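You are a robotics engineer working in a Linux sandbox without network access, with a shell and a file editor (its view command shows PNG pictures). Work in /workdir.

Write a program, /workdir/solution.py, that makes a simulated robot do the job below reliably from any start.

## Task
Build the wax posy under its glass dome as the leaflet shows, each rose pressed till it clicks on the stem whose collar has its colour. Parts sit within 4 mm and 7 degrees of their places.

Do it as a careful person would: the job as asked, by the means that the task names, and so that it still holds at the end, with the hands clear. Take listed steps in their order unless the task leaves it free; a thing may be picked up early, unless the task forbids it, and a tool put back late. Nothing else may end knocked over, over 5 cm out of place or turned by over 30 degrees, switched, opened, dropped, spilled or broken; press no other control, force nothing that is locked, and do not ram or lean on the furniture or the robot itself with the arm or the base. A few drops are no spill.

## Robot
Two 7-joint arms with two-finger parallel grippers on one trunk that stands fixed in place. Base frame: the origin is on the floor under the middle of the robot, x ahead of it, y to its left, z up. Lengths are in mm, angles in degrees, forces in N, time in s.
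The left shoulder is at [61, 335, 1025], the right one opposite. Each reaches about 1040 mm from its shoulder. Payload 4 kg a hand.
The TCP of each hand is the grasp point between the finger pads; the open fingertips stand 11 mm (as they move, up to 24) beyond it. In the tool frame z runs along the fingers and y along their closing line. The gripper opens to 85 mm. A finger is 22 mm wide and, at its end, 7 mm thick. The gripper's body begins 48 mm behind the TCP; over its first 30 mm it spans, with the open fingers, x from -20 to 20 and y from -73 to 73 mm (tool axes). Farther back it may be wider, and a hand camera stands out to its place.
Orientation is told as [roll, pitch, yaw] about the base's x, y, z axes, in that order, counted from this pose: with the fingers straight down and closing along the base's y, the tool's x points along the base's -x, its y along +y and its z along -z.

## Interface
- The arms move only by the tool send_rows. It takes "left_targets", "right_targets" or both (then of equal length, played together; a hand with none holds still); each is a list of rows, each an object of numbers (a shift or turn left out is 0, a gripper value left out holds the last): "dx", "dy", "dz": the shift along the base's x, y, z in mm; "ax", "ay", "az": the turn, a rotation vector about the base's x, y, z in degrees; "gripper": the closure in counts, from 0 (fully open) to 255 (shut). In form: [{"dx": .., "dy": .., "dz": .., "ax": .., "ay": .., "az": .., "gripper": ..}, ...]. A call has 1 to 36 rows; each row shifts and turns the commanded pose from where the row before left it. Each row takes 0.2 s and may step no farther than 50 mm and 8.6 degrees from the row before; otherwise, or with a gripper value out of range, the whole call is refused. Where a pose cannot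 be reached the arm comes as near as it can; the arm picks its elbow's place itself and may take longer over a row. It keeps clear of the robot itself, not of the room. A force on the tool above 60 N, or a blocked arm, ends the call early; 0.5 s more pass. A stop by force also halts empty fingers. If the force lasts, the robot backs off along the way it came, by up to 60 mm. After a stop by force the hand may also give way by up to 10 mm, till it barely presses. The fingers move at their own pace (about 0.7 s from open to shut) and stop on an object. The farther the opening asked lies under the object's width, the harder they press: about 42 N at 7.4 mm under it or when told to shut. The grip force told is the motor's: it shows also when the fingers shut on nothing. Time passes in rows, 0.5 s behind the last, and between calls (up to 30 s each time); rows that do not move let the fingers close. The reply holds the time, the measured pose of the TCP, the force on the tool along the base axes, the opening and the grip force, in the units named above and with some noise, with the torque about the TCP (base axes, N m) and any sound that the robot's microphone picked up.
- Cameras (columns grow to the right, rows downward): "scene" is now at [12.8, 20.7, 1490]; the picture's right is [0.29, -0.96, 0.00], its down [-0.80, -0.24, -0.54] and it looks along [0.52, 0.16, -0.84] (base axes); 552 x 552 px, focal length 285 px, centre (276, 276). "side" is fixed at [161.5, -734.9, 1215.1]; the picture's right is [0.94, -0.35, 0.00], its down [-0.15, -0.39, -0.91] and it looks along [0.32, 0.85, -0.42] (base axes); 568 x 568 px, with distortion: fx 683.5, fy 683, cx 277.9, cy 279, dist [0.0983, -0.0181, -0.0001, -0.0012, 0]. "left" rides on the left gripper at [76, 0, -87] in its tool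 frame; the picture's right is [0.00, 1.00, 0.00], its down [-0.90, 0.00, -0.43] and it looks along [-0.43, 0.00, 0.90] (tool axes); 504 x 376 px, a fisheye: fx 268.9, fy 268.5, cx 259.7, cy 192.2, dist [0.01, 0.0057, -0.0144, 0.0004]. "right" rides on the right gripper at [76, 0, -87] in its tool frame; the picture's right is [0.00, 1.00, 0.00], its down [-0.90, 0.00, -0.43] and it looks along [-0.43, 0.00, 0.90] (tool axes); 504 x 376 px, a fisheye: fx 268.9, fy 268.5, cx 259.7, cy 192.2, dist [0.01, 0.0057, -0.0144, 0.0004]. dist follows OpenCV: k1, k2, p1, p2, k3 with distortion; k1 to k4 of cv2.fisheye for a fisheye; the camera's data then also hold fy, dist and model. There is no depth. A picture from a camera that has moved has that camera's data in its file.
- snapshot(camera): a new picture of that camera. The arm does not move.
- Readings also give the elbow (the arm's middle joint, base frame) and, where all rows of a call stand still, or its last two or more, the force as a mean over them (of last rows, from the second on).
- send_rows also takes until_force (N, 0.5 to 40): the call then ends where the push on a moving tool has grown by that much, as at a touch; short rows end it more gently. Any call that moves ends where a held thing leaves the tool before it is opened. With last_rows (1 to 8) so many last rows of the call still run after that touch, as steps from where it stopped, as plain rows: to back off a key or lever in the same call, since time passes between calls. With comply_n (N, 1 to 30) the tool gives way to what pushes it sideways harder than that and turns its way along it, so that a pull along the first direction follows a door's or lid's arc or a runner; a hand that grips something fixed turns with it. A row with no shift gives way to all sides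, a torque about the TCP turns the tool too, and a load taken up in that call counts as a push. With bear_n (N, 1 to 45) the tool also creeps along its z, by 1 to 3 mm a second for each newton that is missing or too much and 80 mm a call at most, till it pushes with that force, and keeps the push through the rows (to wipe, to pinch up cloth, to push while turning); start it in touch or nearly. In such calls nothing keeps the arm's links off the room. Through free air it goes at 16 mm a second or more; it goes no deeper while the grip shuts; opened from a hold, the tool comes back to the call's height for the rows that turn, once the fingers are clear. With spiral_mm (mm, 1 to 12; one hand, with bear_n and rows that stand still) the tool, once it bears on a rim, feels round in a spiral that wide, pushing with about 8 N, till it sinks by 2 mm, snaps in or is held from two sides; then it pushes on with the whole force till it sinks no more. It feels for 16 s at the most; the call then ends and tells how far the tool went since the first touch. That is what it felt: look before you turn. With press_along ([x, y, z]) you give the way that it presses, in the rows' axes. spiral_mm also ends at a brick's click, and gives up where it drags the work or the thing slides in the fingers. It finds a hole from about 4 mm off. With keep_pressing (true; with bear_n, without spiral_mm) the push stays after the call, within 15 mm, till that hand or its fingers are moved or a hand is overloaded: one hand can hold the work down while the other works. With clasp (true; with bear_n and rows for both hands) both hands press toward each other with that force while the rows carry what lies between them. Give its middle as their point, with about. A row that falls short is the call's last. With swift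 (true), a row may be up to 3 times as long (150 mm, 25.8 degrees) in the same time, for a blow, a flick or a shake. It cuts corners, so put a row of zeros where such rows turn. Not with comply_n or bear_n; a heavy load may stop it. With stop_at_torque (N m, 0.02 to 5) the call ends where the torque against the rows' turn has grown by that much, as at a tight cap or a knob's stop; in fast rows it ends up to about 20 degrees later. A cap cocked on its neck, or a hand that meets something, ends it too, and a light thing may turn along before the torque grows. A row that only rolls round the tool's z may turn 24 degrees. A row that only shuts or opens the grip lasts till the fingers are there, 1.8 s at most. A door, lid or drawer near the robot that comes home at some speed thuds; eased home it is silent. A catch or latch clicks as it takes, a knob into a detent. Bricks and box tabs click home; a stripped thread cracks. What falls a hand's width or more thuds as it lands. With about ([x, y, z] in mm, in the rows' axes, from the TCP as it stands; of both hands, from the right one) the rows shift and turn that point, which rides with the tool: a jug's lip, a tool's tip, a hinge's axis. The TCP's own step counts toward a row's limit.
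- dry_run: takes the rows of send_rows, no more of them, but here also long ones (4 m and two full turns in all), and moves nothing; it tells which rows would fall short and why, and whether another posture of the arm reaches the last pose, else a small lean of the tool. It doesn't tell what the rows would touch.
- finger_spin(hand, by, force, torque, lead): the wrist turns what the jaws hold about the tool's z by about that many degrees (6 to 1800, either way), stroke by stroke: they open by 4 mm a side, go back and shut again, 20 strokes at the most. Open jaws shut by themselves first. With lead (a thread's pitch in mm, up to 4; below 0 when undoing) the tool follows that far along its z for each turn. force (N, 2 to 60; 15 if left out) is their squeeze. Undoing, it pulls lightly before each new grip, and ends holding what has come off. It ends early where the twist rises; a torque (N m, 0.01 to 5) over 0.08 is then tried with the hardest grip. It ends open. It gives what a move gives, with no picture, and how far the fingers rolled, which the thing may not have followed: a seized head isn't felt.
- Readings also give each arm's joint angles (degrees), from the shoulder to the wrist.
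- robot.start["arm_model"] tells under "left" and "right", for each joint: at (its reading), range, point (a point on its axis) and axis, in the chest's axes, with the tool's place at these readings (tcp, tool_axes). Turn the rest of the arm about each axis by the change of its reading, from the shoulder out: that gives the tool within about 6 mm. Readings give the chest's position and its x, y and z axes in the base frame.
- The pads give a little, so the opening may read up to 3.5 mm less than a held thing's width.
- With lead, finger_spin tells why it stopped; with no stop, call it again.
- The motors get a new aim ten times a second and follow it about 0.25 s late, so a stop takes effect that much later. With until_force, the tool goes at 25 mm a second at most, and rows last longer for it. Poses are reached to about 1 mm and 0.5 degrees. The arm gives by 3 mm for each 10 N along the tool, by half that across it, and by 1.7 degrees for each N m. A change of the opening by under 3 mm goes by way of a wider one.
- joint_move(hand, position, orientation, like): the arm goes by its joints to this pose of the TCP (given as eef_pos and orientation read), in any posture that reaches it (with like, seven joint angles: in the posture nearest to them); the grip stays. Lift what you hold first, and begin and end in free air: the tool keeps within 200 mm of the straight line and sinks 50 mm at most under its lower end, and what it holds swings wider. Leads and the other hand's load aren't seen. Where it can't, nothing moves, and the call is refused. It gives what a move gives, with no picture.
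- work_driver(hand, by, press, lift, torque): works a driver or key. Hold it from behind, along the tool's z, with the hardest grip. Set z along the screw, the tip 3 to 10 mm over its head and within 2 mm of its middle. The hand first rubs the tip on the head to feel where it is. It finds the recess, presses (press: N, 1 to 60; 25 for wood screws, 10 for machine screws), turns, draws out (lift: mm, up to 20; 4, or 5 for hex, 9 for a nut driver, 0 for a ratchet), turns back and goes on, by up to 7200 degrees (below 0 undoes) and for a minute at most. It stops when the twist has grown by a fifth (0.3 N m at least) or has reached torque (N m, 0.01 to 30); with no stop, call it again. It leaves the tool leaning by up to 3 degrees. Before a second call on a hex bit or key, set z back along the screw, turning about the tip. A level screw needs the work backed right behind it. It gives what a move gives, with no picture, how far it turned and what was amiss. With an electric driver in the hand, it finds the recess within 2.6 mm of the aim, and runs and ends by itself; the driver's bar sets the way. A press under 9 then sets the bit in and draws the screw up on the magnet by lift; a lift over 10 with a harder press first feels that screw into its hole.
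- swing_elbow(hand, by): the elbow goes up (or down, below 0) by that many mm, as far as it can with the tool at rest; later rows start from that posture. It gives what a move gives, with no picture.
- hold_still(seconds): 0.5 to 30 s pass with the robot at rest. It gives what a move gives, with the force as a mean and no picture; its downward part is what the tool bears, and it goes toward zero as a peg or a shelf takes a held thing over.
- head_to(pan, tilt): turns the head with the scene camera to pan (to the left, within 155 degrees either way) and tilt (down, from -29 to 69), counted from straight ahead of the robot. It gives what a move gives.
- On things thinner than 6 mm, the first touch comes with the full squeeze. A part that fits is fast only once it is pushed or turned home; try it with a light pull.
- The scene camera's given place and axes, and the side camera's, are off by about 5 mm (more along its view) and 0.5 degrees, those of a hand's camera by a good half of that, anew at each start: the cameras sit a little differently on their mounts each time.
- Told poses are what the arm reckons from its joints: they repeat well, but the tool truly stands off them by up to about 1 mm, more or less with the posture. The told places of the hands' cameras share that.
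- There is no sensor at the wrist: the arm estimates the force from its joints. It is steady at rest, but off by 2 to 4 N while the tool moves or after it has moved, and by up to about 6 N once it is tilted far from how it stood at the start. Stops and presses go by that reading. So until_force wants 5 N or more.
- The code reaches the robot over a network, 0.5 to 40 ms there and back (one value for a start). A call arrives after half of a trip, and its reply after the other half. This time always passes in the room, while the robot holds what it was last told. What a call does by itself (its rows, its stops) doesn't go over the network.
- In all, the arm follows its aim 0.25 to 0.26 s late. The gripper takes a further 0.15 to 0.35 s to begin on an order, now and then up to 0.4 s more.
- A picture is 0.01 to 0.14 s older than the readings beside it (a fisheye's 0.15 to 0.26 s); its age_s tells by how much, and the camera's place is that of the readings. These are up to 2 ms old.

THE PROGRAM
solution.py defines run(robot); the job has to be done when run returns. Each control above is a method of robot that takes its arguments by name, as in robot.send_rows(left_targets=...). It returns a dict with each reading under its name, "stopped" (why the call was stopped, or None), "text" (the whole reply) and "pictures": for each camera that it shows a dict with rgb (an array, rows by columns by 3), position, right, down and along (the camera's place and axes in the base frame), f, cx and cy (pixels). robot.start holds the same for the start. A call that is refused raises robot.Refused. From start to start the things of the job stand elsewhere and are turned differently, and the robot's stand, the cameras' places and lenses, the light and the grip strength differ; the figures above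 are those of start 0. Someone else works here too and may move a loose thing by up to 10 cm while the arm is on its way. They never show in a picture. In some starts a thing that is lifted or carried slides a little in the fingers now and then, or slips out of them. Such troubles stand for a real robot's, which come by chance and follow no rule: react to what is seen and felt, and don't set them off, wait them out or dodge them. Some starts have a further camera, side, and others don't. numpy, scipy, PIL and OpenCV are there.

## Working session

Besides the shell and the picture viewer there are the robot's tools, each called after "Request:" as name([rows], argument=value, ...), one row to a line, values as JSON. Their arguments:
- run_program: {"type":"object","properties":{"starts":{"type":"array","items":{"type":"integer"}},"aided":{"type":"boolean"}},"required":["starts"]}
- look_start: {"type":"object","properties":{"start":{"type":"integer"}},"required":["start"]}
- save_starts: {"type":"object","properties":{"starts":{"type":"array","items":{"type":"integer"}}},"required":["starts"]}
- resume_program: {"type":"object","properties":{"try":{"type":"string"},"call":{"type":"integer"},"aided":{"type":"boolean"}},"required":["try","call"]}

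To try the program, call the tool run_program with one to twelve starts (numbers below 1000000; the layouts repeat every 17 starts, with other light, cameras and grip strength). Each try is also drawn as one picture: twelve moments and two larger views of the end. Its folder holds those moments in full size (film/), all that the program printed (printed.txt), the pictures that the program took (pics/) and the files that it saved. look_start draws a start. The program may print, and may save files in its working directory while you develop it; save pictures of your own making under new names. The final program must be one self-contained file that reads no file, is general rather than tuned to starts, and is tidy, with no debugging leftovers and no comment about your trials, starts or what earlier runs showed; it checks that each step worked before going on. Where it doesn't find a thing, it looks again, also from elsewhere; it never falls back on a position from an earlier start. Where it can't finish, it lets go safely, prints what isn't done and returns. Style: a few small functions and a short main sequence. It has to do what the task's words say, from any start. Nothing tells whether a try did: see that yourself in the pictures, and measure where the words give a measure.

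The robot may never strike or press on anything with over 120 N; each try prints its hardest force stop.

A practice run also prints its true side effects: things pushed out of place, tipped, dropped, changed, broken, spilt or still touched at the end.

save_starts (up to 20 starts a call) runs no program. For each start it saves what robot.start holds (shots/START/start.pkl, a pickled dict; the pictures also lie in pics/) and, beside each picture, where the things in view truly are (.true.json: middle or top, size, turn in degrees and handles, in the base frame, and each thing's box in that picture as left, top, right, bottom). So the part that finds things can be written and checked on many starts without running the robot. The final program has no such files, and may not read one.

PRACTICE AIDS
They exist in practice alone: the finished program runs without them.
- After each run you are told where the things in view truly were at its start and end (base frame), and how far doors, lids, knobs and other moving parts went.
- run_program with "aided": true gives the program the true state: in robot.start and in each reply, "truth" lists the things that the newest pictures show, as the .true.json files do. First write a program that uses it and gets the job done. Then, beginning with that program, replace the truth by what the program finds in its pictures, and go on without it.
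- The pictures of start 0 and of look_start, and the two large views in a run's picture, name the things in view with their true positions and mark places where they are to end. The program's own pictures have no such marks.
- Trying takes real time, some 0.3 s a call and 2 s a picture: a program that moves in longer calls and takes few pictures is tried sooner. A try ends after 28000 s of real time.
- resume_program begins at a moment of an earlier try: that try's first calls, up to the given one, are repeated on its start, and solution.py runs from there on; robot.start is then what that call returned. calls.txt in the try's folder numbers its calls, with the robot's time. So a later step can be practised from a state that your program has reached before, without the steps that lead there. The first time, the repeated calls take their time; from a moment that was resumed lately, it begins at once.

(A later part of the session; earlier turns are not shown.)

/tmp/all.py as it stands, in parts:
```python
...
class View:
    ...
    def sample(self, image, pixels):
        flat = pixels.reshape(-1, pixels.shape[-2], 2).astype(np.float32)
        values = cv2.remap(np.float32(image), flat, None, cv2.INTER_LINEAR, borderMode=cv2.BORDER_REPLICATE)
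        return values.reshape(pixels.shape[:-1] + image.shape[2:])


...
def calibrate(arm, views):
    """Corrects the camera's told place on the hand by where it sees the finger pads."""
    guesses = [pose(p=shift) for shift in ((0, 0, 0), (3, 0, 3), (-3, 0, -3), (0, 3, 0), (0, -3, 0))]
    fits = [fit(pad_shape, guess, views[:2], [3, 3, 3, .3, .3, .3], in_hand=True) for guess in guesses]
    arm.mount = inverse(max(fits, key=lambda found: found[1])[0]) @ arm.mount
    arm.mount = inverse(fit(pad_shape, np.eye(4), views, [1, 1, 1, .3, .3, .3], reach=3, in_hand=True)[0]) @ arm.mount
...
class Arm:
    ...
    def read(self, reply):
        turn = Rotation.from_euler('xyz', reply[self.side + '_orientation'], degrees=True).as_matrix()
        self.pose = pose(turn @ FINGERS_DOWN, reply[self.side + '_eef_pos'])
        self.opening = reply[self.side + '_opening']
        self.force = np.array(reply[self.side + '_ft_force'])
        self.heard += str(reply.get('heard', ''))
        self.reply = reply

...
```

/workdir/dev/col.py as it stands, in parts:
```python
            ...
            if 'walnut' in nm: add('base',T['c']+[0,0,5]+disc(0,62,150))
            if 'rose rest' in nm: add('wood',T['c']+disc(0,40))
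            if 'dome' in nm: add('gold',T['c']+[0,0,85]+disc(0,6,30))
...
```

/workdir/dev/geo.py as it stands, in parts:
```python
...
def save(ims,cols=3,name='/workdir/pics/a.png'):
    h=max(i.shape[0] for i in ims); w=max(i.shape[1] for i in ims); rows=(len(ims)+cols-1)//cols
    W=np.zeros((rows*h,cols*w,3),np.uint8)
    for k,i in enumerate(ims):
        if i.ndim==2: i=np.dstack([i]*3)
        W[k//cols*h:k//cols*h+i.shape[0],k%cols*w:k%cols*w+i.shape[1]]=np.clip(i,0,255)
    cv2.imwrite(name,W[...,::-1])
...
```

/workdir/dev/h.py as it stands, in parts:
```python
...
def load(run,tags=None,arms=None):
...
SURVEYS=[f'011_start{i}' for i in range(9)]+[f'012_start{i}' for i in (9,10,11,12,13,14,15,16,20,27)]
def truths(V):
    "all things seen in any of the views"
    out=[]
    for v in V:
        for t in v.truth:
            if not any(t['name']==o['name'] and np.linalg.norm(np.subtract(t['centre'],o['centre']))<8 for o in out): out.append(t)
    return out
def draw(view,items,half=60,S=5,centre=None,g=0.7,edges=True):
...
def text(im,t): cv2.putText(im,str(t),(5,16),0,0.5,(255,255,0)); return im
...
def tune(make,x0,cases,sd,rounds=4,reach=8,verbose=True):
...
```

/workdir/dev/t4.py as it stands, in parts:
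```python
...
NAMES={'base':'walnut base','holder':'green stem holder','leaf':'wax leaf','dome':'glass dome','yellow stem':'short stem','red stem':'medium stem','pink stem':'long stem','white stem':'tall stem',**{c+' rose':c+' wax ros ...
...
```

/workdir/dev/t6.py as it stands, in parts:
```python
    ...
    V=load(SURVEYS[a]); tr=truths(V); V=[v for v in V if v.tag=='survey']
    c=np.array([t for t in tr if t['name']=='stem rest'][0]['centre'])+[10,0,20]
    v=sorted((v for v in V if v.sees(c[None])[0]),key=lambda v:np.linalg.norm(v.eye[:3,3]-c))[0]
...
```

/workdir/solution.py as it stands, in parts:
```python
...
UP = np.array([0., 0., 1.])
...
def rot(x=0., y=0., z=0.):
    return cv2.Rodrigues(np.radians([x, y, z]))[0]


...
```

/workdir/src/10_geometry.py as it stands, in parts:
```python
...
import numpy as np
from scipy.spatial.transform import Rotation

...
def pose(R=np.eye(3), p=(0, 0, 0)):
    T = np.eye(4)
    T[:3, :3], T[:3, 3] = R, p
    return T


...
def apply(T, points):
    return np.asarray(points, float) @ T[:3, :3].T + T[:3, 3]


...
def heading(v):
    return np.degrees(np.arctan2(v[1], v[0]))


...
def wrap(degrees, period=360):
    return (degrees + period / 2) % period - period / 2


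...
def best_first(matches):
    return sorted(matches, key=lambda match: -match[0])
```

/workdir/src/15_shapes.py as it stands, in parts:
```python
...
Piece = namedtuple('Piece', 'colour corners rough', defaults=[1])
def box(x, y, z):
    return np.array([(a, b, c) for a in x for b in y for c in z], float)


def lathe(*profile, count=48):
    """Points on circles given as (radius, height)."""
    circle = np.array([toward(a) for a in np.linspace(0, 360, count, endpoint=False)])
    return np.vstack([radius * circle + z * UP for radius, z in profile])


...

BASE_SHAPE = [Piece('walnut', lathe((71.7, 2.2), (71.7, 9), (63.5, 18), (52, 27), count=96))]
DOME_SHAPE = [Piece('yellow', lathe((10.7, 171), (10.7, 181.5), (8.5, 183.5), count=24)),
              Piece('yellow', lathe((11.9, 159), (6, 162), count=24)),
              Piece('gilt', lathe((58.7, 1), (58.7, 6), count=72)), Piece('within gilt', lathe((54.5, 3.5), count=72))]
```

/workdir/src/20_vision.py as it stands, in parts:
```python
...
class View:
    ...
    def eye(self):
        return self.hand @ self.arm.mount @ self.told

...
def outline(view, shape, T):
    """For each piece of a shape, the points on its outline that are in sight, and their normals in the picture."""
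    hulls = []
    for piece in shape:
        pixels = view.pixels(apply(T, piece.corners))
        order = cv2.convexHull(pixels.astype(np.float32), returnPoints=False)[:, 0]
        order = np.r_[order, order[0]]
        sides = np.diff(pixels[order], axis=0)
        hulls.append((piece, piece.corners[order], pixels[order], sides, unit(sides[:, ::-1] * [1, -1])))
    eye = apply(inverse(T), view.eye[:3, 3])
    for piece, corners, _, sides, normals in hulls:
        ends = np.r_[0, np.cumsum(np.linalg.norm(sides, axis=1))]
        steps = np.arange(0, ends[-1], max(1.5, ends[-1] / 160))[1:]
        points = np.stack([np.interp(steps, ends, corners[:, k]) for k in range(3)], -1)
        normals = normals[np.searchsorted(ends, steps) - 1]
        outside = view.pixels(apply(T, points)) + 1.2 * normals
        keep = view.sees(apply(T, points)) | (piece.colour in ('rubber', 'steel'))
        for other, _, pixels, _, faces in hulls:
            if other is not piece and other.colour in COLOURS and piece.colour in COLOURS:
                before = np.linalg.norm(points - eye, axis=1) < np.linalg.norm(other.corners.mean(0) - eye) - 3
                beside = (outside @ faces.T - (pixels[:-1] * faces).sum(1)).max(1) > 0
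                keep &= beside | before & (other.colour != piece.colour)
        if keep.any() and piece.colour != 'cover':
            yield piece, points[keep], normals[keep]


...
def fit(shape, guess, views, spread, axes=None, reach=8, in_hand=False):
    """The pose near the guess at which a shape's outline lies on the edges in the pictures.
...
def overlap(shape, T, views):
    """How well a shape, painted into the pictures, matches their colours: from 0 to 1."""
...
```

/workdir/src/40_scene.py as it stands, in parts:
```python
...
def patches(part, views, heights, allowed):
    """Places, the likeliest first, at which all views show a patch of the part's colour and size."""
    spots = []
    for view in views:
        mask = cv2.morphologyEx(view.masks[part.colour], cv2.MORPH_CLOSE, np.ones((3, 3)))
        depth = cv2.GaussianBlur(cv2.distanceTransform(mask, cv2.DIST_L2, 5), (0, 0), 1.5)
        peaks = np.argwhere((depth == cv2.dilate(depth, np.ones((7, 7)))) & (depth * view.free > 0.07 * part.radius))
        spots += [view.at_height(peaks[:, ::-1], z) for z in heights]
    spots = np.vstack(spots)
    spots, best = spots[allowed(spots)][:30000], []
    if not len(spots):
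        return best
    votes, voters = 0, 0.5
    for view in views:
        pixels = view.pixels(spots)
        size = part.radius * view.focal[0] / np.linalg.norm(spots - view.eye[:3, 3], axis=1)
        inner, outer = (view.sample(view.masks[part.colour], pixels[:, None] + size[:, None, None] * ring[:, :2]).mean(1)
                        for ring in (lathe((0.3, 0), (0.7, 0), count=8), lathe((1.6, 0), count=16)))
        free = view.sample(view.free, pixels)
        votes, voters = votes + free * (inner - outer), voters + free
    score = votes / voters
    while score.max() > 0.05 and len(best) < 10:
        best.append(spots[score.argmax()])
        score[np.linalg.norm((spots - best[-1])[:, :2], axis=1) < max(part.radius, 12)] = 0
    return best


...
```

```bash
cd /workdir && sed -i 's/while score.max() > 0.05 and len(best) < 10:/while score.max() > min(0.35, 0.017 * part.radius) and len(best) < 10:/' src/40_scene.py && cat > src/45_map.py <<'E'
# ---------------------------------------------------------------- the table and what stands on it

CELL = 3
GRID = np.dstack(np.meshgrid(np.arange(100., 1000, CELL), np.arange(-600., 800, CELL), [0.], indexing='ij'))


def disc(radius):
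    return cv2.getStructuringElement(cv2.MORPH_ELLIPSE, (2 * round(radius / CELL) + 1,) * 2)


def from_above(views, colour, z):
    """For each cell of the grid, how many views show that colour there at that height, and how many see it."""
    shown, seen = 0, 0
    for view in views:
        pixels = view.pixels(GRID + z * UP)
        free = view.sample(view.free, pixels) > 0.9
        shown, seen = shown + free * view.sample(view.masks[colour], pixels), seen + free
    return shown, seen


def blobs(mask):
    """The connected areas of a mask, the largest first."""
    count, labels, stats, _ = cv2.connectedComponentsWithStats(np.uint8(mask))
    return [np.uint8(labels == i) for i in 1 + np.argsort(-stats[1:, cv2.CC_STAT_AREA])]


def filled(mask):
    return cv2.fillConvexPoly(np.zeros_like(mask), cv2.convexHull(cv2.findNonZero(mask)), 1)


def rectangle(mask):
    """The pose of the smallest rectangle round a mask, with x across its long side, and its half sides."""
    corners = cv2.boxPoints(cv2.minAreaRect(np.float32(GRID[mask > 0, :2])))
    short, long = sorted((corners[1] - corners[0], corners[2] - corners[1]), key=np.linalg.norm)
    return pose(rot(z=wrap(heading(long) + 90, 180)), [*corners.mean(0), 0]), np.hypot(*short) / 2, np.hypot(*long) / 2


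def lattice(x, y, step):
    return box(*(np.linspace(a, b, max(2, round((b - a) / step) + 1)) for a, b in (x, y)), [0])


class Table:
    """What stays put: where the table is, and points on the rests, the leaflet, the wall and other people's things."""

    def __init__(self, views, height, base):
        self.height = height
        self.bare = cv2.morphologyEx(np.uint8(from_above(views, 'table', height)[0] > 0.9), cv2.MORPH_OPEN, disc(6))
        self.bare = blobs(self.bare)[0]
        self.top = filled(self.bare)
        shown, seen = from_above(views, 'wood', height + 9)
        wood = cv2.morphologyEx(np.uint8(shown > 0.45 * seen + 0.5) * self.top, cv2.MORPH_OPEN, disc(3))
        taken = self.top * (1 - self.bare) * (1 - wood) * (np.linalg.norm(GRID - base * [1, 1, 0], axis=2) > 80)
        self.leaflet = filled(blobs(cv2.morphologyEx(np.uint8(taken), cv2.MORPH_OPEN, disc(25)))[0])
        self.wood, self.taken = wood, taken
E
cat > dev/t8.py <<'E'
exec(open('/workdir/dev/t4.py').read().split("if __name__")[0])
ims=[]
for a in sys.argv[1:]:
    V=load(SURVEYS[int(a)]); tr=truths(V); V=[v for v in V if v.tag=='survey']
    for A in {v.arm for v in V}: calibrate(A,[v for v in V if v.arm is A])
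    g=lambda n:[t for t in tr if t['name']==n][0]
    t0=time.time(); M=Table(V,740,np.array(g('walnut base')['centre'])); dt=time.time()-t0
    im=np.zeros(GRID.shape,np.uint8); im[M.top>0]=(90,90,90); im[M.bare>0]=(40,60,160); im[M.wood>0]=(230,170,110); im[M.leaflet>0]+=np.uint8([80,120,80])
    T,w,l=rectangle(M.leaflet); L=g('leaflet'); print(a,'%.1f'%dt,'leaflet',T[:2,3]-L['centre'][:2],round(heading(T[:3,0])-L['yaw']-90,1),round(w),round(l),'front',round(T[0,3]-w-L['centre'][0]),'wall',GRID[M.top>0,0].max()-g('walnut base')['centre'][0])
    ims.append(text(np.ascontiguousarray(im[::-1,::-1][20:280]),a))
save(ims,4)
E
python3 dev/t8.py 0 1 2 3 4 5 6 7 8 9 10 11 12 13 14 15
```

```text
0 0.2 leaflet [10.5 -2.5] 0.0 62 211 front -51 wall 256.0
1 0.2 leaflet [3.5 0. ] -3.0 64 210 front -61 wall 253.0
2 0.2 leaflet [ 4.5 -2. ] 1.0 58 210 front -54 wall 252.0
3 0.2 leaflet [11.  3.] 1.0 63 210 front -52 wall 256.0
4 0.2 leaflet [4. 0.] 1.0 60 210 front -56 wall 253.0
5 0.2 leaflet [8.  3.5] 0.0 60 211 front -52 wall 253.0
6 0.2 leaflet [2.5 1. ] 0.0 62 210 front -59 wall 244.0
7 0.2 leaflet [4.5 5. ] 0.0 58 213 front -54 wall 247.0
8 0.2 leaflet [-1.   2.5] 0.0 66 212 front -67 wall 251.0
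9 0.2 leaflet [-17.   3.] -1.0 78 216 front -95 wall 252.0
10 0.2 leaflet [6.  2.5] -1.0 60 214 front -54 wall 253.0
11 0.2 leaflet [-64.   18.5] 0.0 129 229 front -193 wall 249.0
12 0.2 leaflet [5. 0.] -1.0 63 210 front -58 wall 247.0
13 0.2 leaflet [ 5.09 -1.75] 0.4 62 211 front -57 wall 250.0
14 0.2 leaflet [ 2.35 -0.29] -0.0 60 212 front -57 wall 250.0
15 0.2 leaflet [14.5  0.5] 0.0 68 208 front -53 wall 255.0
```

View /workdir/pics/a.png

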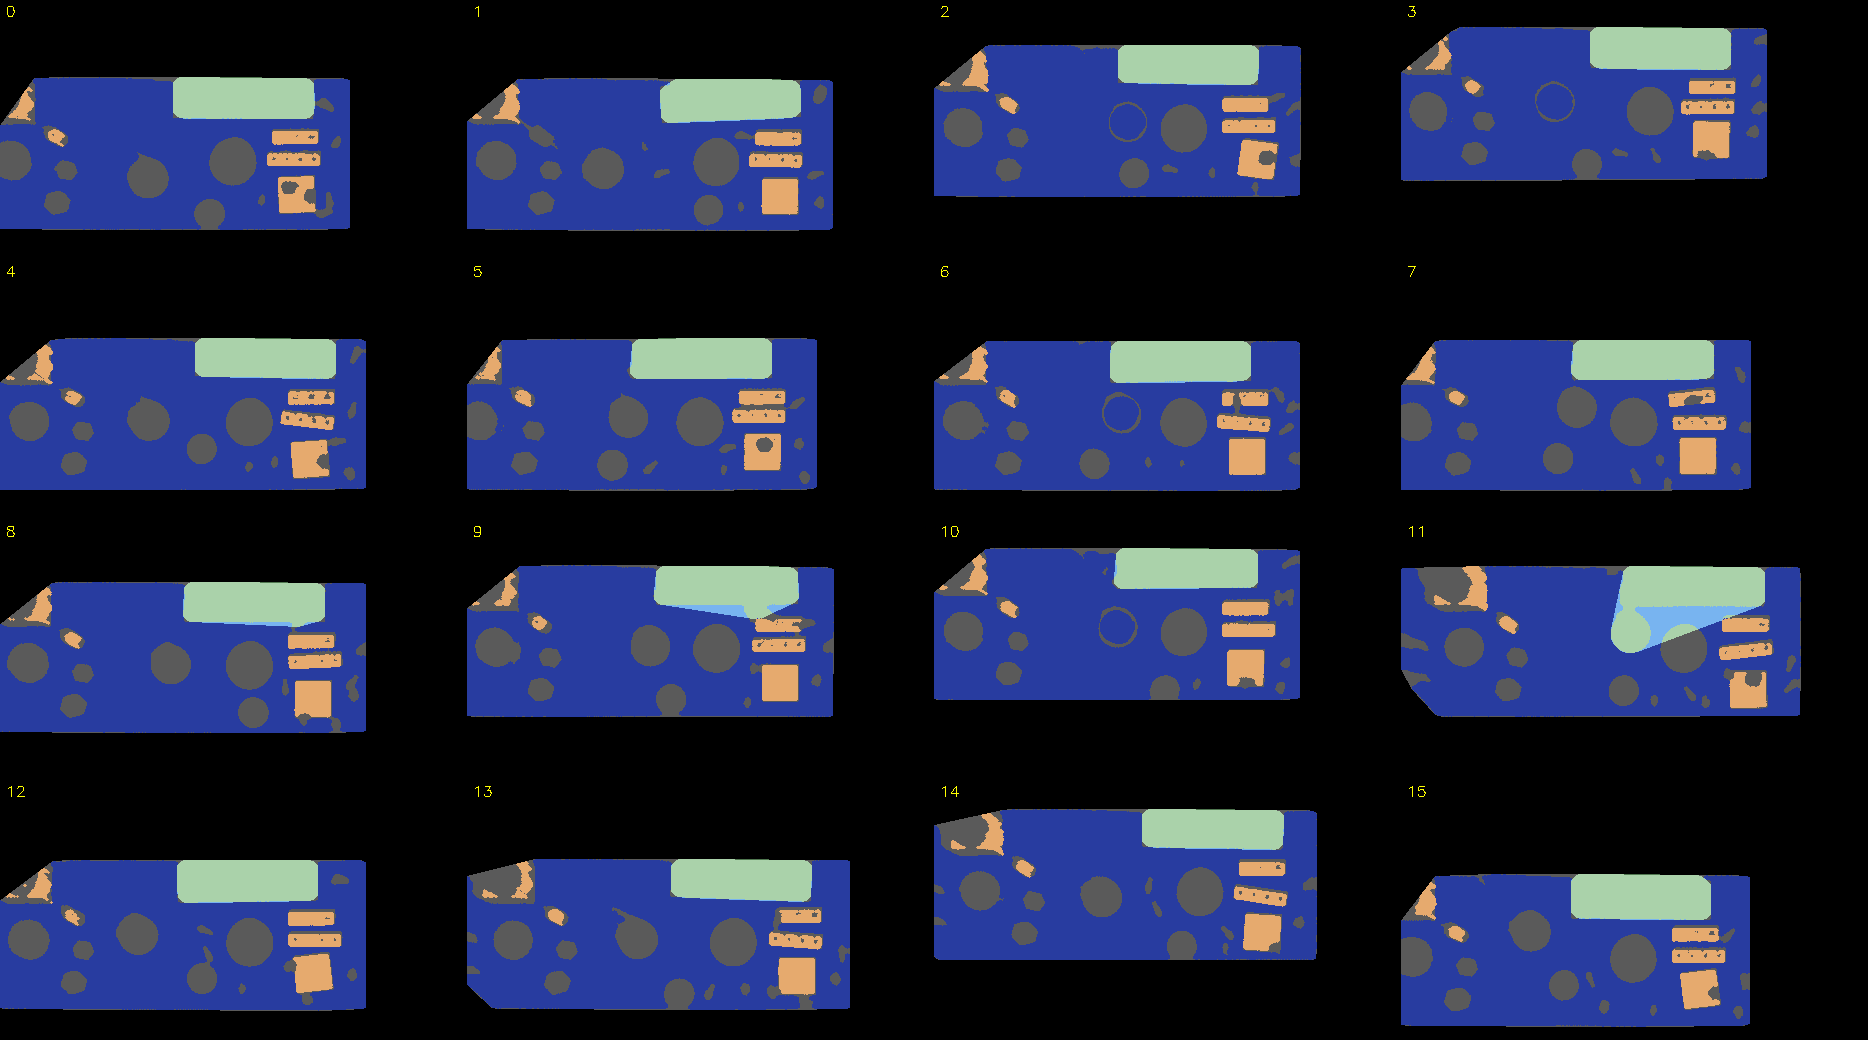

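```bash
cd /workdir && python3 - <<'E'
s=open('src/15_shapes.py').read()
s=s.replace("""BASE_SHAPE =""","""def rest_shape(width, length, upright, places):
    return [Piece('wood', box([-width / 2, width / 2], [-length / 2, length / 2], [0, 10])),
            *(Piece('cover', upright + [x, y, 0]) for x, y in places)]


REST_SHAPES = [rest_shape(110, 110, lathe((2, 10), (2, 18), count=6), box([-30, 30], [-30, 30], [0])[:, :2]),
               rest_shape(40, 160, lathe((6.3, 10), (6.3, 24), count=12), [(0, y) for y in (-60, -20, 20, 60)]),
               rest_shape(40, 140, box([-6, 6], [-9.5, 9.5], [10, 21]), [(0, y) for y in (-46, 0, 46)])]
BASE_SHAPE =""")
s=s.replace("Piece('within gilt', lathe((54.5, 3.5), count=72))]","Piece('within gilt', lathe((54.5, 3.5), count=72)),\n              Piece('glass', lathe((58, 0), (58, 125), (45, 148), (20, 160), count=36))]")
open('src/15_shapes.py','w').write(s)
s=open('src/20_vision.py').read()
s=s.replace("piece.colour != 'cover':","piece.colour not in ('cover', 'glass'):")
open('src/20_vision.py','w').write(s)
E
cat > src/45_map.py <<'E'
# ---------------------------------------------------------------- the table and what stands on it

CELL = 2
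GRID = np.dstack(np.meshgrid(np.arange(100., 1000, CELL), np.arange(-600., 800, CELL), [0.], indexing='ij'))[..., :3]


def disc(radius):
    return cv2.getStructuringElement(cv2.MORPH_ELLIPSE, (2 * round(radius / CELL) + 1,) * 2)


def opened(mask, radius):
    return cv2.morphologyEx(np.uint8(mask), cv2.MORPH_OPEN, disc(radius))


def cells(points):
    index = np.clip(np.round((points[..., :2] - GRID[0, 0, :2]) / CELL), 0, np.array(GRID.shape[:2]) - 1).astype(int)
    return index[..., 0], index[..., 1]


def blobs(mask):
    """The connected areas of a mask, the largest first."""
    _, labels, stats, _ = cv2.connectedComponentsWithStats(np.uint8(mask))
    return [labels == i for i in 1 + np.argsort(-stats[1:, cv2.CC_STAT_AREA])]


def from_above(views, colour, z):
    """For each cell of the grid, how many views show that colour there at that height, and how many see it."""
    shown, seen = 0, 0
    for view in views:
        pixels = view.pixels(GRID + z * UP)
        free = view.sample(view.free, pixels) > 0.9
        shown, seen = shown + free * view.sample(view.masks[colour], pixels), seen + free
    return shown, seen


def emboss(relief, shape, T):
    """Raises a map of heights to the top of a shape."""
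    layer = np.zeros_like(relief)
    slices = []
    for piece in shape:
        corners = apply(T, piece.corners)
        slices += [(level, corners[corners[:, 2] > level - 1]) for level in np.unique(np.ceil(corners[:, 2]))]
    for level, corners in best_first(slices)[::-1]:
        cv2.fillConvexPoly(layer, cv2.convexHull(np.int32(np.c_[cells(corners)[::-1]])), float(level))
    np.maximum(relief, layer, out=relief)


def find_rest(blob, views, height):
    """Score, shape and pose of the wooden rest that best explains an area of the map."""
    corners = cv2.boxPoints(cv2.minAreaRect(np.float32(GRID[blob, :2])))
    short, long = sorted((corners[1] - corners[0], corners[2] - corners[1]), key=np.linalg.norm)
    guess = pose(rot(z=heading(long) + 90), [*corners.mean(0), height])
    near = sorted(views, key=lambda view: np.linalg.norm(view.eye[:3, 3] - guess[:3, 3]))[:4]
    fits = [(shape, *fit(shape[:1], guess @ pose(p=[0, slide, 0]), near, [4, 8, 1, 0, 0, 3]))
            for shape in (REST_SHAPES[:1] if np.linalg.norm(short) > 70 else REST_SHAPES[1:]) for slide in (-12, 0, 12)]
    return best_first((share + overlap(shape[:1], T, near), shape, T) for shape, T, share in fits)[0]


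def find_leaflet(blob):
    """For each cell, how far it lies behind the foot of the leaflet whose shadow in the map is the blob."""
    columns = np.flatnonzero(blob.any(0))
    y, front = GRID[0, columns, 1], GRID[blob[:, columns].argmax(0), 0, 0]
    slope, start = siegelslopes(front, y)
    behind = GRID[..., 0] - start - slope * GRID[..., 1] + 2
    ends = GRID[blob & (abs(behind - 60) < 30), 1]
    return np.where(abs(GRID[..., 1] - (ends.min() + ends.max()) / 2) < np.ptp(ends) / 2 + 4, behind, -1)


class Table:
    """Maps of what stays put: the table's top, the rests, the leaflet, the wall and other people's things."""

    def __init__(self, views, base):
        self.height = base[2, 3]
        self.bare = blobs(opened(from_above(views, 'table', self.height)[0] > 0.9, 4))[0]
        top = cv2.fillConvexPoly(np.zeros_like(self.bare, np.uint8), cv2.convexHull(cv2.findNonZero(np.uint8(self.bare))), 1)
        shown, seen = from_above(views, 'wood', self.height + 9)
        wood = cv2.morphologyEx(opened((shown > 0.45 * seen + 0.5) * top, 3), cv2.MORPH_CLOSE, np.ones((1, 21)))
        self.taken = (top > 0) & ~self.bare & (wood == 0) & (np.linalg.norm((GRID - base[:3, 3])[..., :2], axis=2) > 80)
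        behind = find_leaflet(blobs(opened(self.taken, 25))[0])
        self.taken &= behind < 0
        self.top = (cv2.dilate(top, disc(14)) > 0) & (behind < 10)
        self.relief = np.float32(self.height + np.clip(behind / np.tan(np.radians(21)), 0, 300))
        self.relief[GRID[..., 0] > GRID[top > 0, 0].max() - 6] = 2000
        self.rests = [find_rest(blob, views, self.height) for blob in blobs(wood) if blob.sum() * CELL ** 2 > 2500]
        for score, shape, T in self.rests:
            emboss(self.relief, shape, T)

    def holds(self, points):
        return self.top[cells(points)]

    def add_strangers(self, parts):
        """Whatever large thing is no part of the kit is given a wide berth."""
        for part in parts:
            if part.pose is not None:
                self.taken &= np.linalg.norm((GRID - part.pose[:3, 3])[..., :2], axis=2) > 50 + np.ptp(part.corners[:, 0]) / 2
        self.relief = np.maximum(self.relief, opened(self.taken, 16) * np.float32(self.height + 140))
E
sed -i 's/^from scipy.spatial.transform import Rotation/from scipy.spatial.transform import Rotation\nfrom scipy.stats import siegelslopes/' src/10_geometry.py
cat > dev/t8.py <<'E'
exec(open('/workdir/dev/t4.py').read().split("if __name__")[0])
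ims=[]; crops=[]
for a in sys.argv[1:]:
    V=load(SURVEYS[int(a)]); tr=truths(V); V=[v for v in V if v.tag=='survey']
    for A in {v.arm for v in V}: calibrate(A,[v for v in V if v.arm is A])
    g=lambda n:[t for t in tr if t['name']==n][0]
    t0=time.time(); M=Table(V,pose(p=np.array(g('walnut base')['centre'])-13*UP)); dt=time.time()-t0
    P=kit()
    for p in P: p.pose=pose(p=g(NAMES[p.name])['centre'])
    M.add_strangers(P); out=[]
    for s,sh,T in M.rests:
        n=['rose rest','stem rest','leaf rest'][[sh is q for q in REST_SHAPES].index(True)]; t=g(n); out.append('%s %.2f %s %.0f'%(n[:4],s,(T[:2,3]-t['centre'][:2]).round().astype(int),wrap(heading(T[:3,0])-t['yaw'],90)))
        if len(crops)<6 and s>1:
            v=min(V,key=lambda v:np.linalg.norm(v.eye[:3,3]-T[:3,3])); crops.append(draw(v,[([Piece('hole',p.corners) for p in sh],T)],75,4,T[:3,3],edges=False))
    print(a,'%.1f'%dt,out)
    im=cv2.applyColorMap(np.uint8(np.sqrt(np.clip(M.relief-740,0,300)/300)*255),cv2.COLORMAP_JET)[...,::-1].copy(); im[~M.top]//=2
    ims.append(text(cv2.resize(np.ascontiguousarray(im[::-1,::-1][30:420]),None,fx=.6,fy=.6),a))
save(crops,3); os.system('cp pics/a.png pics/b.png'); save(ims,4)
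E
python3 dev/t8.py 1 5 0 2 4 6 7 8 9 10 11 13
```

```text
1 1.3 ['rose 1.62 [-1  1] -0', 'leaf 1.33 [-67   0] -1', 'rose 0.90 [293 852] -2', 'leaf 1.32 [0 1] -1']
5 1.3 ['rose 1.62 [1 0] 0', 'stem 1.49 [1 0] 0', 'leaf 1.17 [4 0] 4', 'leaf 0.54 [ 83 813] -31']
0 1.2 ['rose 1.38 [ 2 -1] 0', 'stem 1.23 [ 6 -1] -0', 'leaf 1.23 [6 0] 3', 'leaf 0.47 [ 84 815] -31']
2 1.1 ['rose 1.63 [1 0] 0', 'stem 1.58 [2 0] -0', 'rose 0.95 [283 870] 5', 'leaf 1.47 [1 0] 0']
4 1.1 ['rose 1.74 [0 1] 0', 'stem 1.27 [5 1] -0', 'leaf 1.31 [6 1] -0', 'rose 0.37 [287 798] -19']
6 1.2 ['rose 1.79 [-2  0] 0', 'stem 1.49 [-2  0] 0', 'leaf 1.30 [-3  1] 1', 'rose 0.83 [293 855] -1']
7 1.2 ['rose 1.74 [ 0 -1] 0', 'stem 1.43 [ 1 -2] 0', 'rose 0.33 [265 815] -43', 'leaf 1.16 [-1 -1] -0']
8 1.1 ['rose 1.74 [0 0] 0', 'stem 1.53 [1 0] 1', 'leaf 1.41 [0 0] -0', 'rose 0.40 [253 833] 40']
9 1.2 ['rose 1.75 [-1  0] -0', 'stem 1.28 [4 0] -1', 'leaf 1.07 [ 2 -1] 3', 'leaf 0.52 [122 798] -20']
10 1.1 ['rose 1.69 [0 1] 1', 'stem 1.57 [2 0] -0', 'leaf 1.51 [1 0] 0', 'rose 0.37 [258 832] 37']
11 1.1 ['rose 1.45 [0 0] -0', 'rose 0.94 [316 843] -4', 'stem 1.30 [5 0] 0', 'leaf 1.28 [3 0] 4']
13 1.2 ['rose 1.78 [0 0] 0', 'stem 1.50 [0 0] 0', 'leaf 1.27 [0 0] -1', 'leaf 0.76 [109 822] -8']
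```

View /workdir/pics/a.png

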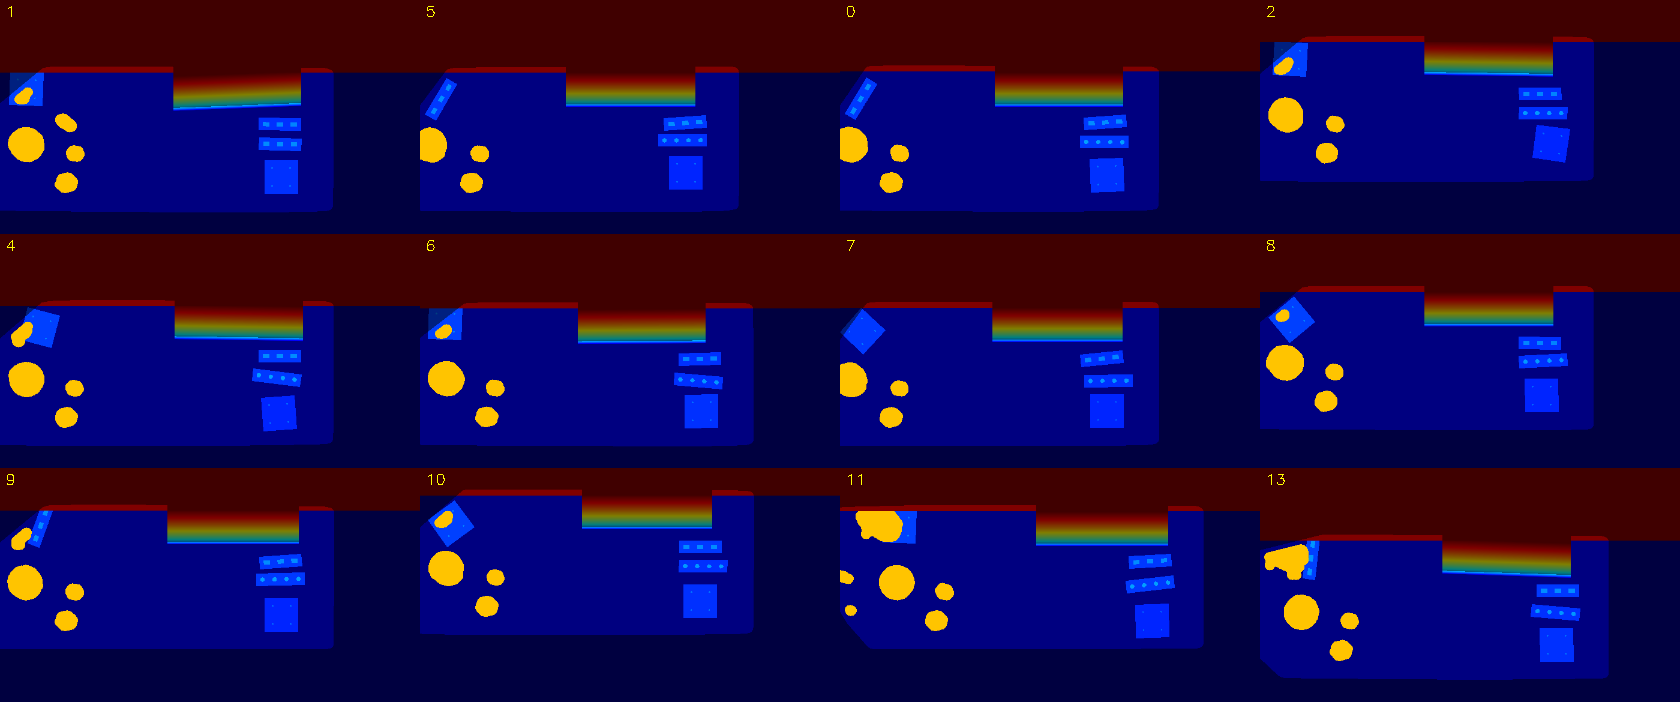

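View /workdir/pics/b.png

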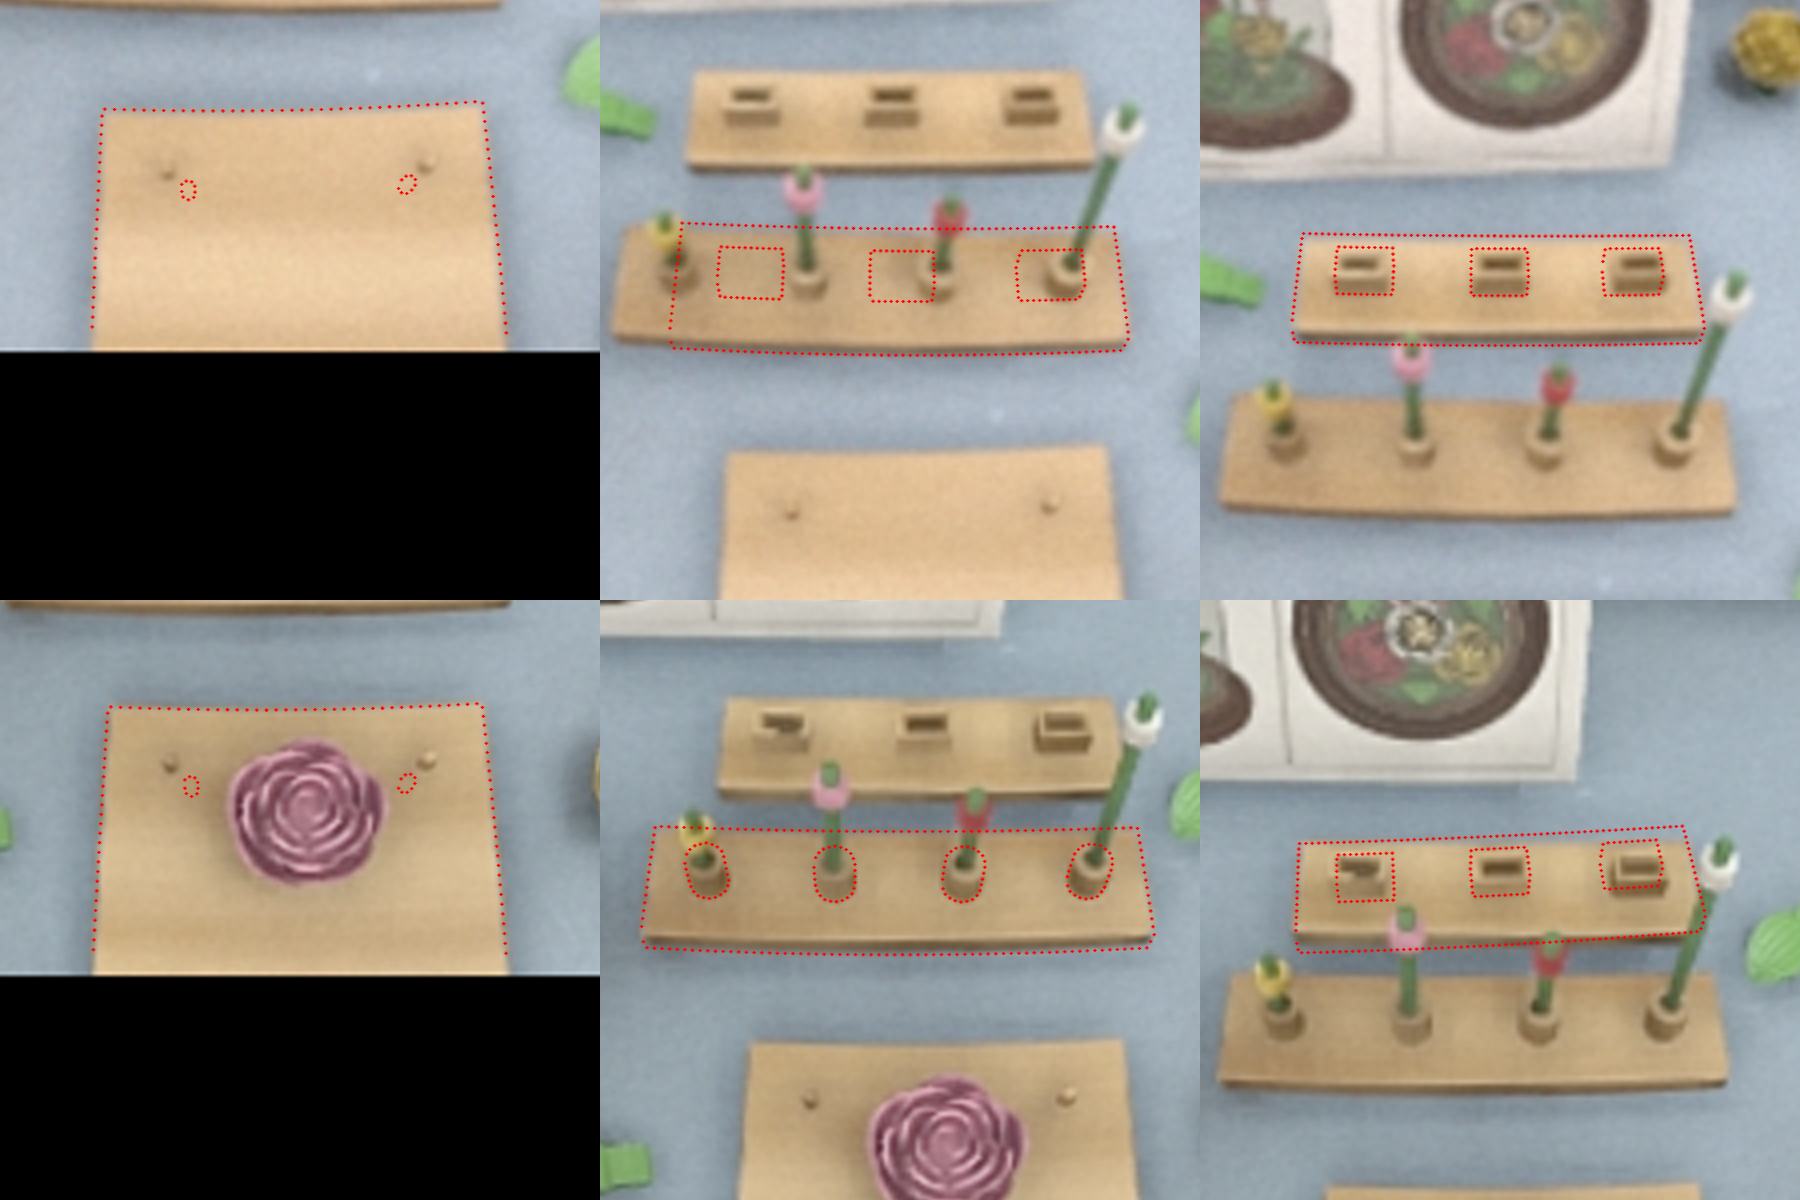

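```bash
cd /workdir && cat > dev/t9.py <<'E'
exec(open('/workdir/dev/t4.py').read().split("if __name__")[0])
C={'rose rest':[],'stem rest':[],'leaf rest':[]}
for a in (1,2,5,6,8,10,13):
    V=load(SURVEYS[a]); tr=truths(V); V=[v for v in V if v.tag=='survey']
    for A in {v.arm for v in V}: calibrate(A,[v for v in V if v.arm is A])
    for n in C:
        t=[t for t in tr if t['name']==n][0]; T=pose(rot(z=t['yaw']+90),[*t['centre'][:2],740])
        C[n].append(dict(views=sorted(V,key=lambda v:np.linalg.norm(v.eye[:3,3]-T[:3,3]))[:4],guess=T,spread=[.7,.7,.3,0,0,.3]))
for n,(w,l) in zip(C,((55,55),(20,80),(20,70))):
    print(n); tune(lambda x:[Piece('wood',box([-x[0],x[0]],[-x[1],x[1]],[x[2]-x[3],x[2]]))],[w,l,6,3],C[n],[1,1,3,3],rounds=3,reach=4)
tune(lambda x:[Piece('hole',box([-3.5,3.5],[y-7.4,y+7.4],[x[1]])) for y in (-x[0],0,x[0])],[48,21],C['leaf rest'],[3,1],rounds=3,reach=4)
E
python3 dev/t9.py
```

```text
rose rest
x [54.24, 54.5, 10.31, 0.67] mad 0.721 q 0.83
x [54.13, 54.41, 10.93, 0.21] mad 0.411 q 0.95
x [54.09, 54.37, 11.14, 0.02] mad 0.373 q 0.95
sd [0.08 0.08 0.3  1.05]
stem rest
x [18.71, 79.41, 9.13, 7.46] mad 0.808 q 0.68
x [18.61, 79.31, 9.98, 7.35] mad 0.672 q 0.75
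x [18.64, 79.27, 10.21, 6.72] mad 0.677 q 0.74
sd [0.19 0.11 0.37 0.83]
leaf rest
x [19.43, 69.58, 8.74, 3.69] mad 0.682 q 0.59
x [19.34, 69.55, 9.24, 3.12] mad 0.572 q 0.67
x [19.15, 69.51, 9.43, 3.03] mad 0.505 q 0.73
sd [0.3  0.13 0.4  0.92]
x [47.97, 21.53] mad 0.325 q 0.91
x [47.97, 21.63] mad 0.321 q 0.91
x [47.97, 21.65] mad 0.318 q 0.91
sd [0.13 0.3 ]
```

```bash
cd /workdir && python3 - <<'E'
s=open('src/15_shapes.py').read()
s=s.replace("[-length / 2, length / 2], [0, 10]))","[-length / 2, length / 2], [7, 10]))")
s=s.replace("rest_shape(110, 110, lathe((2, 10), (2, 18), count=6), box([-30, 30], [-30, 30], [0])[:, :2])","rest_shape(109, 109, lathe((2, 18), count=6), [(x, y) for x in (-35, 35) for y in (-35, 35)])")
s=s.replace("rest_shape(40, 160, lathe((6.3, 10), (6.3, 24), count=12)","rest_shape(38, 159, lathe((6.3, 24), count=12)")
s=s.replace("rest_shape(40, 140, box([-6, 6], [-9.5, 9.5], [10, 21]), [(0, y) for y in (-46, 0, 46)])","rest_shape(38, 139, box([-6, 6], [-9.5, 9.5], [21]), [(0, y) for y in (-48, 0, 48)])")
open('src/15_shapes.py','w').write(s)
E
python3 dev/t8.py 1 5 0 2 4 6 7 8 9 10 11 13 3 12 14 15 16 | sed "s/'[a-z]* 0\.[0-9]* [^']*',\?//g"; grep -n "dry_run" -r runs/00[2-9]*/printed.txt runs/010*/printed.txt | head -5; grep -rh -i "reach\|short" runs/00[2-9]*/printed.txt | cut -c1-400 | head -12
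```

```text
1 1.2 ['rose 1.78 [-1  1] -0', 'stem 1.53 [-1  1] -0',  'leaf 1.60 [-1  1] -0']
5 1.3 ['rose 1.78 [1 0] -0', 'stem 1.66 [1 0] 0', 'leaf 1.68 [1 0] 0', ]
0 1.3 ['rose 1.50 [ 2 -1] 0', 'stem 1.67 [ 2 -1] -0', 'leaf 1.77 [3 0] 0', ]
2 1.1 ['rose 1.78 [1 0] 0', 'stem 1.62 [1 0] -0',  'leaf 1.61 [2 0] -0']
4 1.2 ['rose 1.80 [1 1] 0', 'stem 1.65 [1 1] -0', 'leaf 1.82 [1 1] -0', ]
6 1.2 ['rose 1.95 [-2  0] 0', 'stem 1.65 [-2  0] 0', 'leaf 1.53 [-2  1] 0', ]
7 1.1 ['rose 1.92 [ 0 -1] 0', 'stem 1.60 [ 0 -2] 0',  'leaf 1.46 [0 0] -0']
8 1.1 ['rose 1.88 [0 0] 0', 'stem 1.65 [1 0] 1', 'leaf 1.62 [1 0] 0', ]
9 1.1 ['rose 1.94 [-1  1] -0', 'stem 1.72 [0 0] -1', 'leaf 1.50 [ 0 -1] -0', ]
10 1.1 ['rose 1.84 [0 1] 0', 'stem 1.64 [1 0] -0', 'leaf 1.52 [1 0] -0', ]
11 1.1 ['rose 1.58 [0 0] -0',  'stem 1.71 [0 0] 0', 'leaf 1.72 [0 0] 0']
13 1.2 ['rose 1.94 [0 0] 0', 'stem 1.65 [0 0] 0', 'leaf 1.58 [1 0] -1', ]
3 1.1 ['rose 1.79 [1 0] 0', 'stem 1.66 [2 0] 0', 'leaf 1.68 [2 1] 0', ]
12 1.2 ['rose 1.95 [0 0] 0', 'stem 1.68 [-1  0] 0', 'leaf 1.67 [-1  0] 0', ]
14 1.2 ['rose 1.82 [-1  0] -1', 'stem 1.65 [0 0] -1',  'leaf 1.77 [0 0] -0']
15 1.2 ['rose 1.77 [1 1] 0', 'stem 1.63 [1 1] -0', 'leaf 1.66 [2 1] -0', ]
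16 1.1 ['rose 1.94 [0 0] -0', 'stem 1.59 [0 0] 0', 'leaf 1.67 [ 1 -1] -0', ]
{'stopped': None, 'text': 'every row is in reach', 'every row is in reach': '', 'pictures': {}}
right go [380. -40. 900. 120.   0.   0.] err [-0.8 -0.4 -0.3] [  0.1  -0.1 -14.1] None t 10.1 F [-2.1  0.4  2.1] j [   6   86 -119  101   80  118  175] {'right hand out of reach, approached as far as the arm can': 'row 7 (row 7: joint 6, 7 at its end (1 is at the shoulder); short by 1.0 mm and 6.0 degrees)', "right joints allow a turn about the tool's z of": [360.0, 0.0]}
right go [380. -40. 900. 180.   0.   0.] err [-1.9 -0.4  0. ] [  0.2  -0.1 -73.6] None t 10.9 F [-0.2  0.1  1.3] j [   6   86 -119  101   80  118  175] {'right hand out of reach, approached as far as the arm can': 'row 1 (row 1: joint 6, 7 at its end (1 is at the shoulder); short by 1.0 mm and 7.0 degrees)', "right joints allow a turn about the tool's z of": [360.0, 0.0]}
right go [380. -40. 900. 240.   0.   0.] err [-2.9  0.1  0. ] [   0.3   -0.  -133.5] None t 11.7 F [-2.2 -0.2  0.1] j [   7   86 -119  101   80  117  175] {'right hand out of reach, approached as far as the arm can': 'row 1 (row 1: joint 6, 7 at its end (1 is at the shoulder); short by 1.0 mm and 7.0 degrees)', "right joints allow a turn about the tool's z of": [360.0, 0.0]}
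left go [ 330. -140. 1055.   90.   45.   -0.] err [ 0.2 21.2 11.3] [-23.6  -0.   -0.4] None t 67.4 F [-0.7  1.7 -1. ] j [ 69  48  18  34  -1 117  35] {'left hand out of reach, approached as far as the arm can': 'row 4 (row 4: joint 6 at its end (1 is at the shoulder); short by 8.0 mm and 7.0 degrees)'}
   truth [('short stem', [435.0, 25.0, 799.0], -31.0, 1)]
   truth [('green stem holder', [450.0, 50.0, 774.0], 150.0, 0), ('short stem', [435.0, 26.0, 785.0], -31.0, 0)]
   truth [('short stem', [435.0, 26.0, 799.0], -31.0, 1)]
   truth [('green stem holder', [450.0, 51.0, 774.0], 149.0, 0), ('short stem', [435.0, 26.0, 785.0], -31.0, 0)]
   truth [('short stem', [435.0, 25.0, 799.0], -31.0, 1)]
   truth [('green stem holder', [450.0, 50.0, 774.0], 150.0, 0), ('short stem', [435.0, 25.0, 785.0], -31.0, 0)]
```

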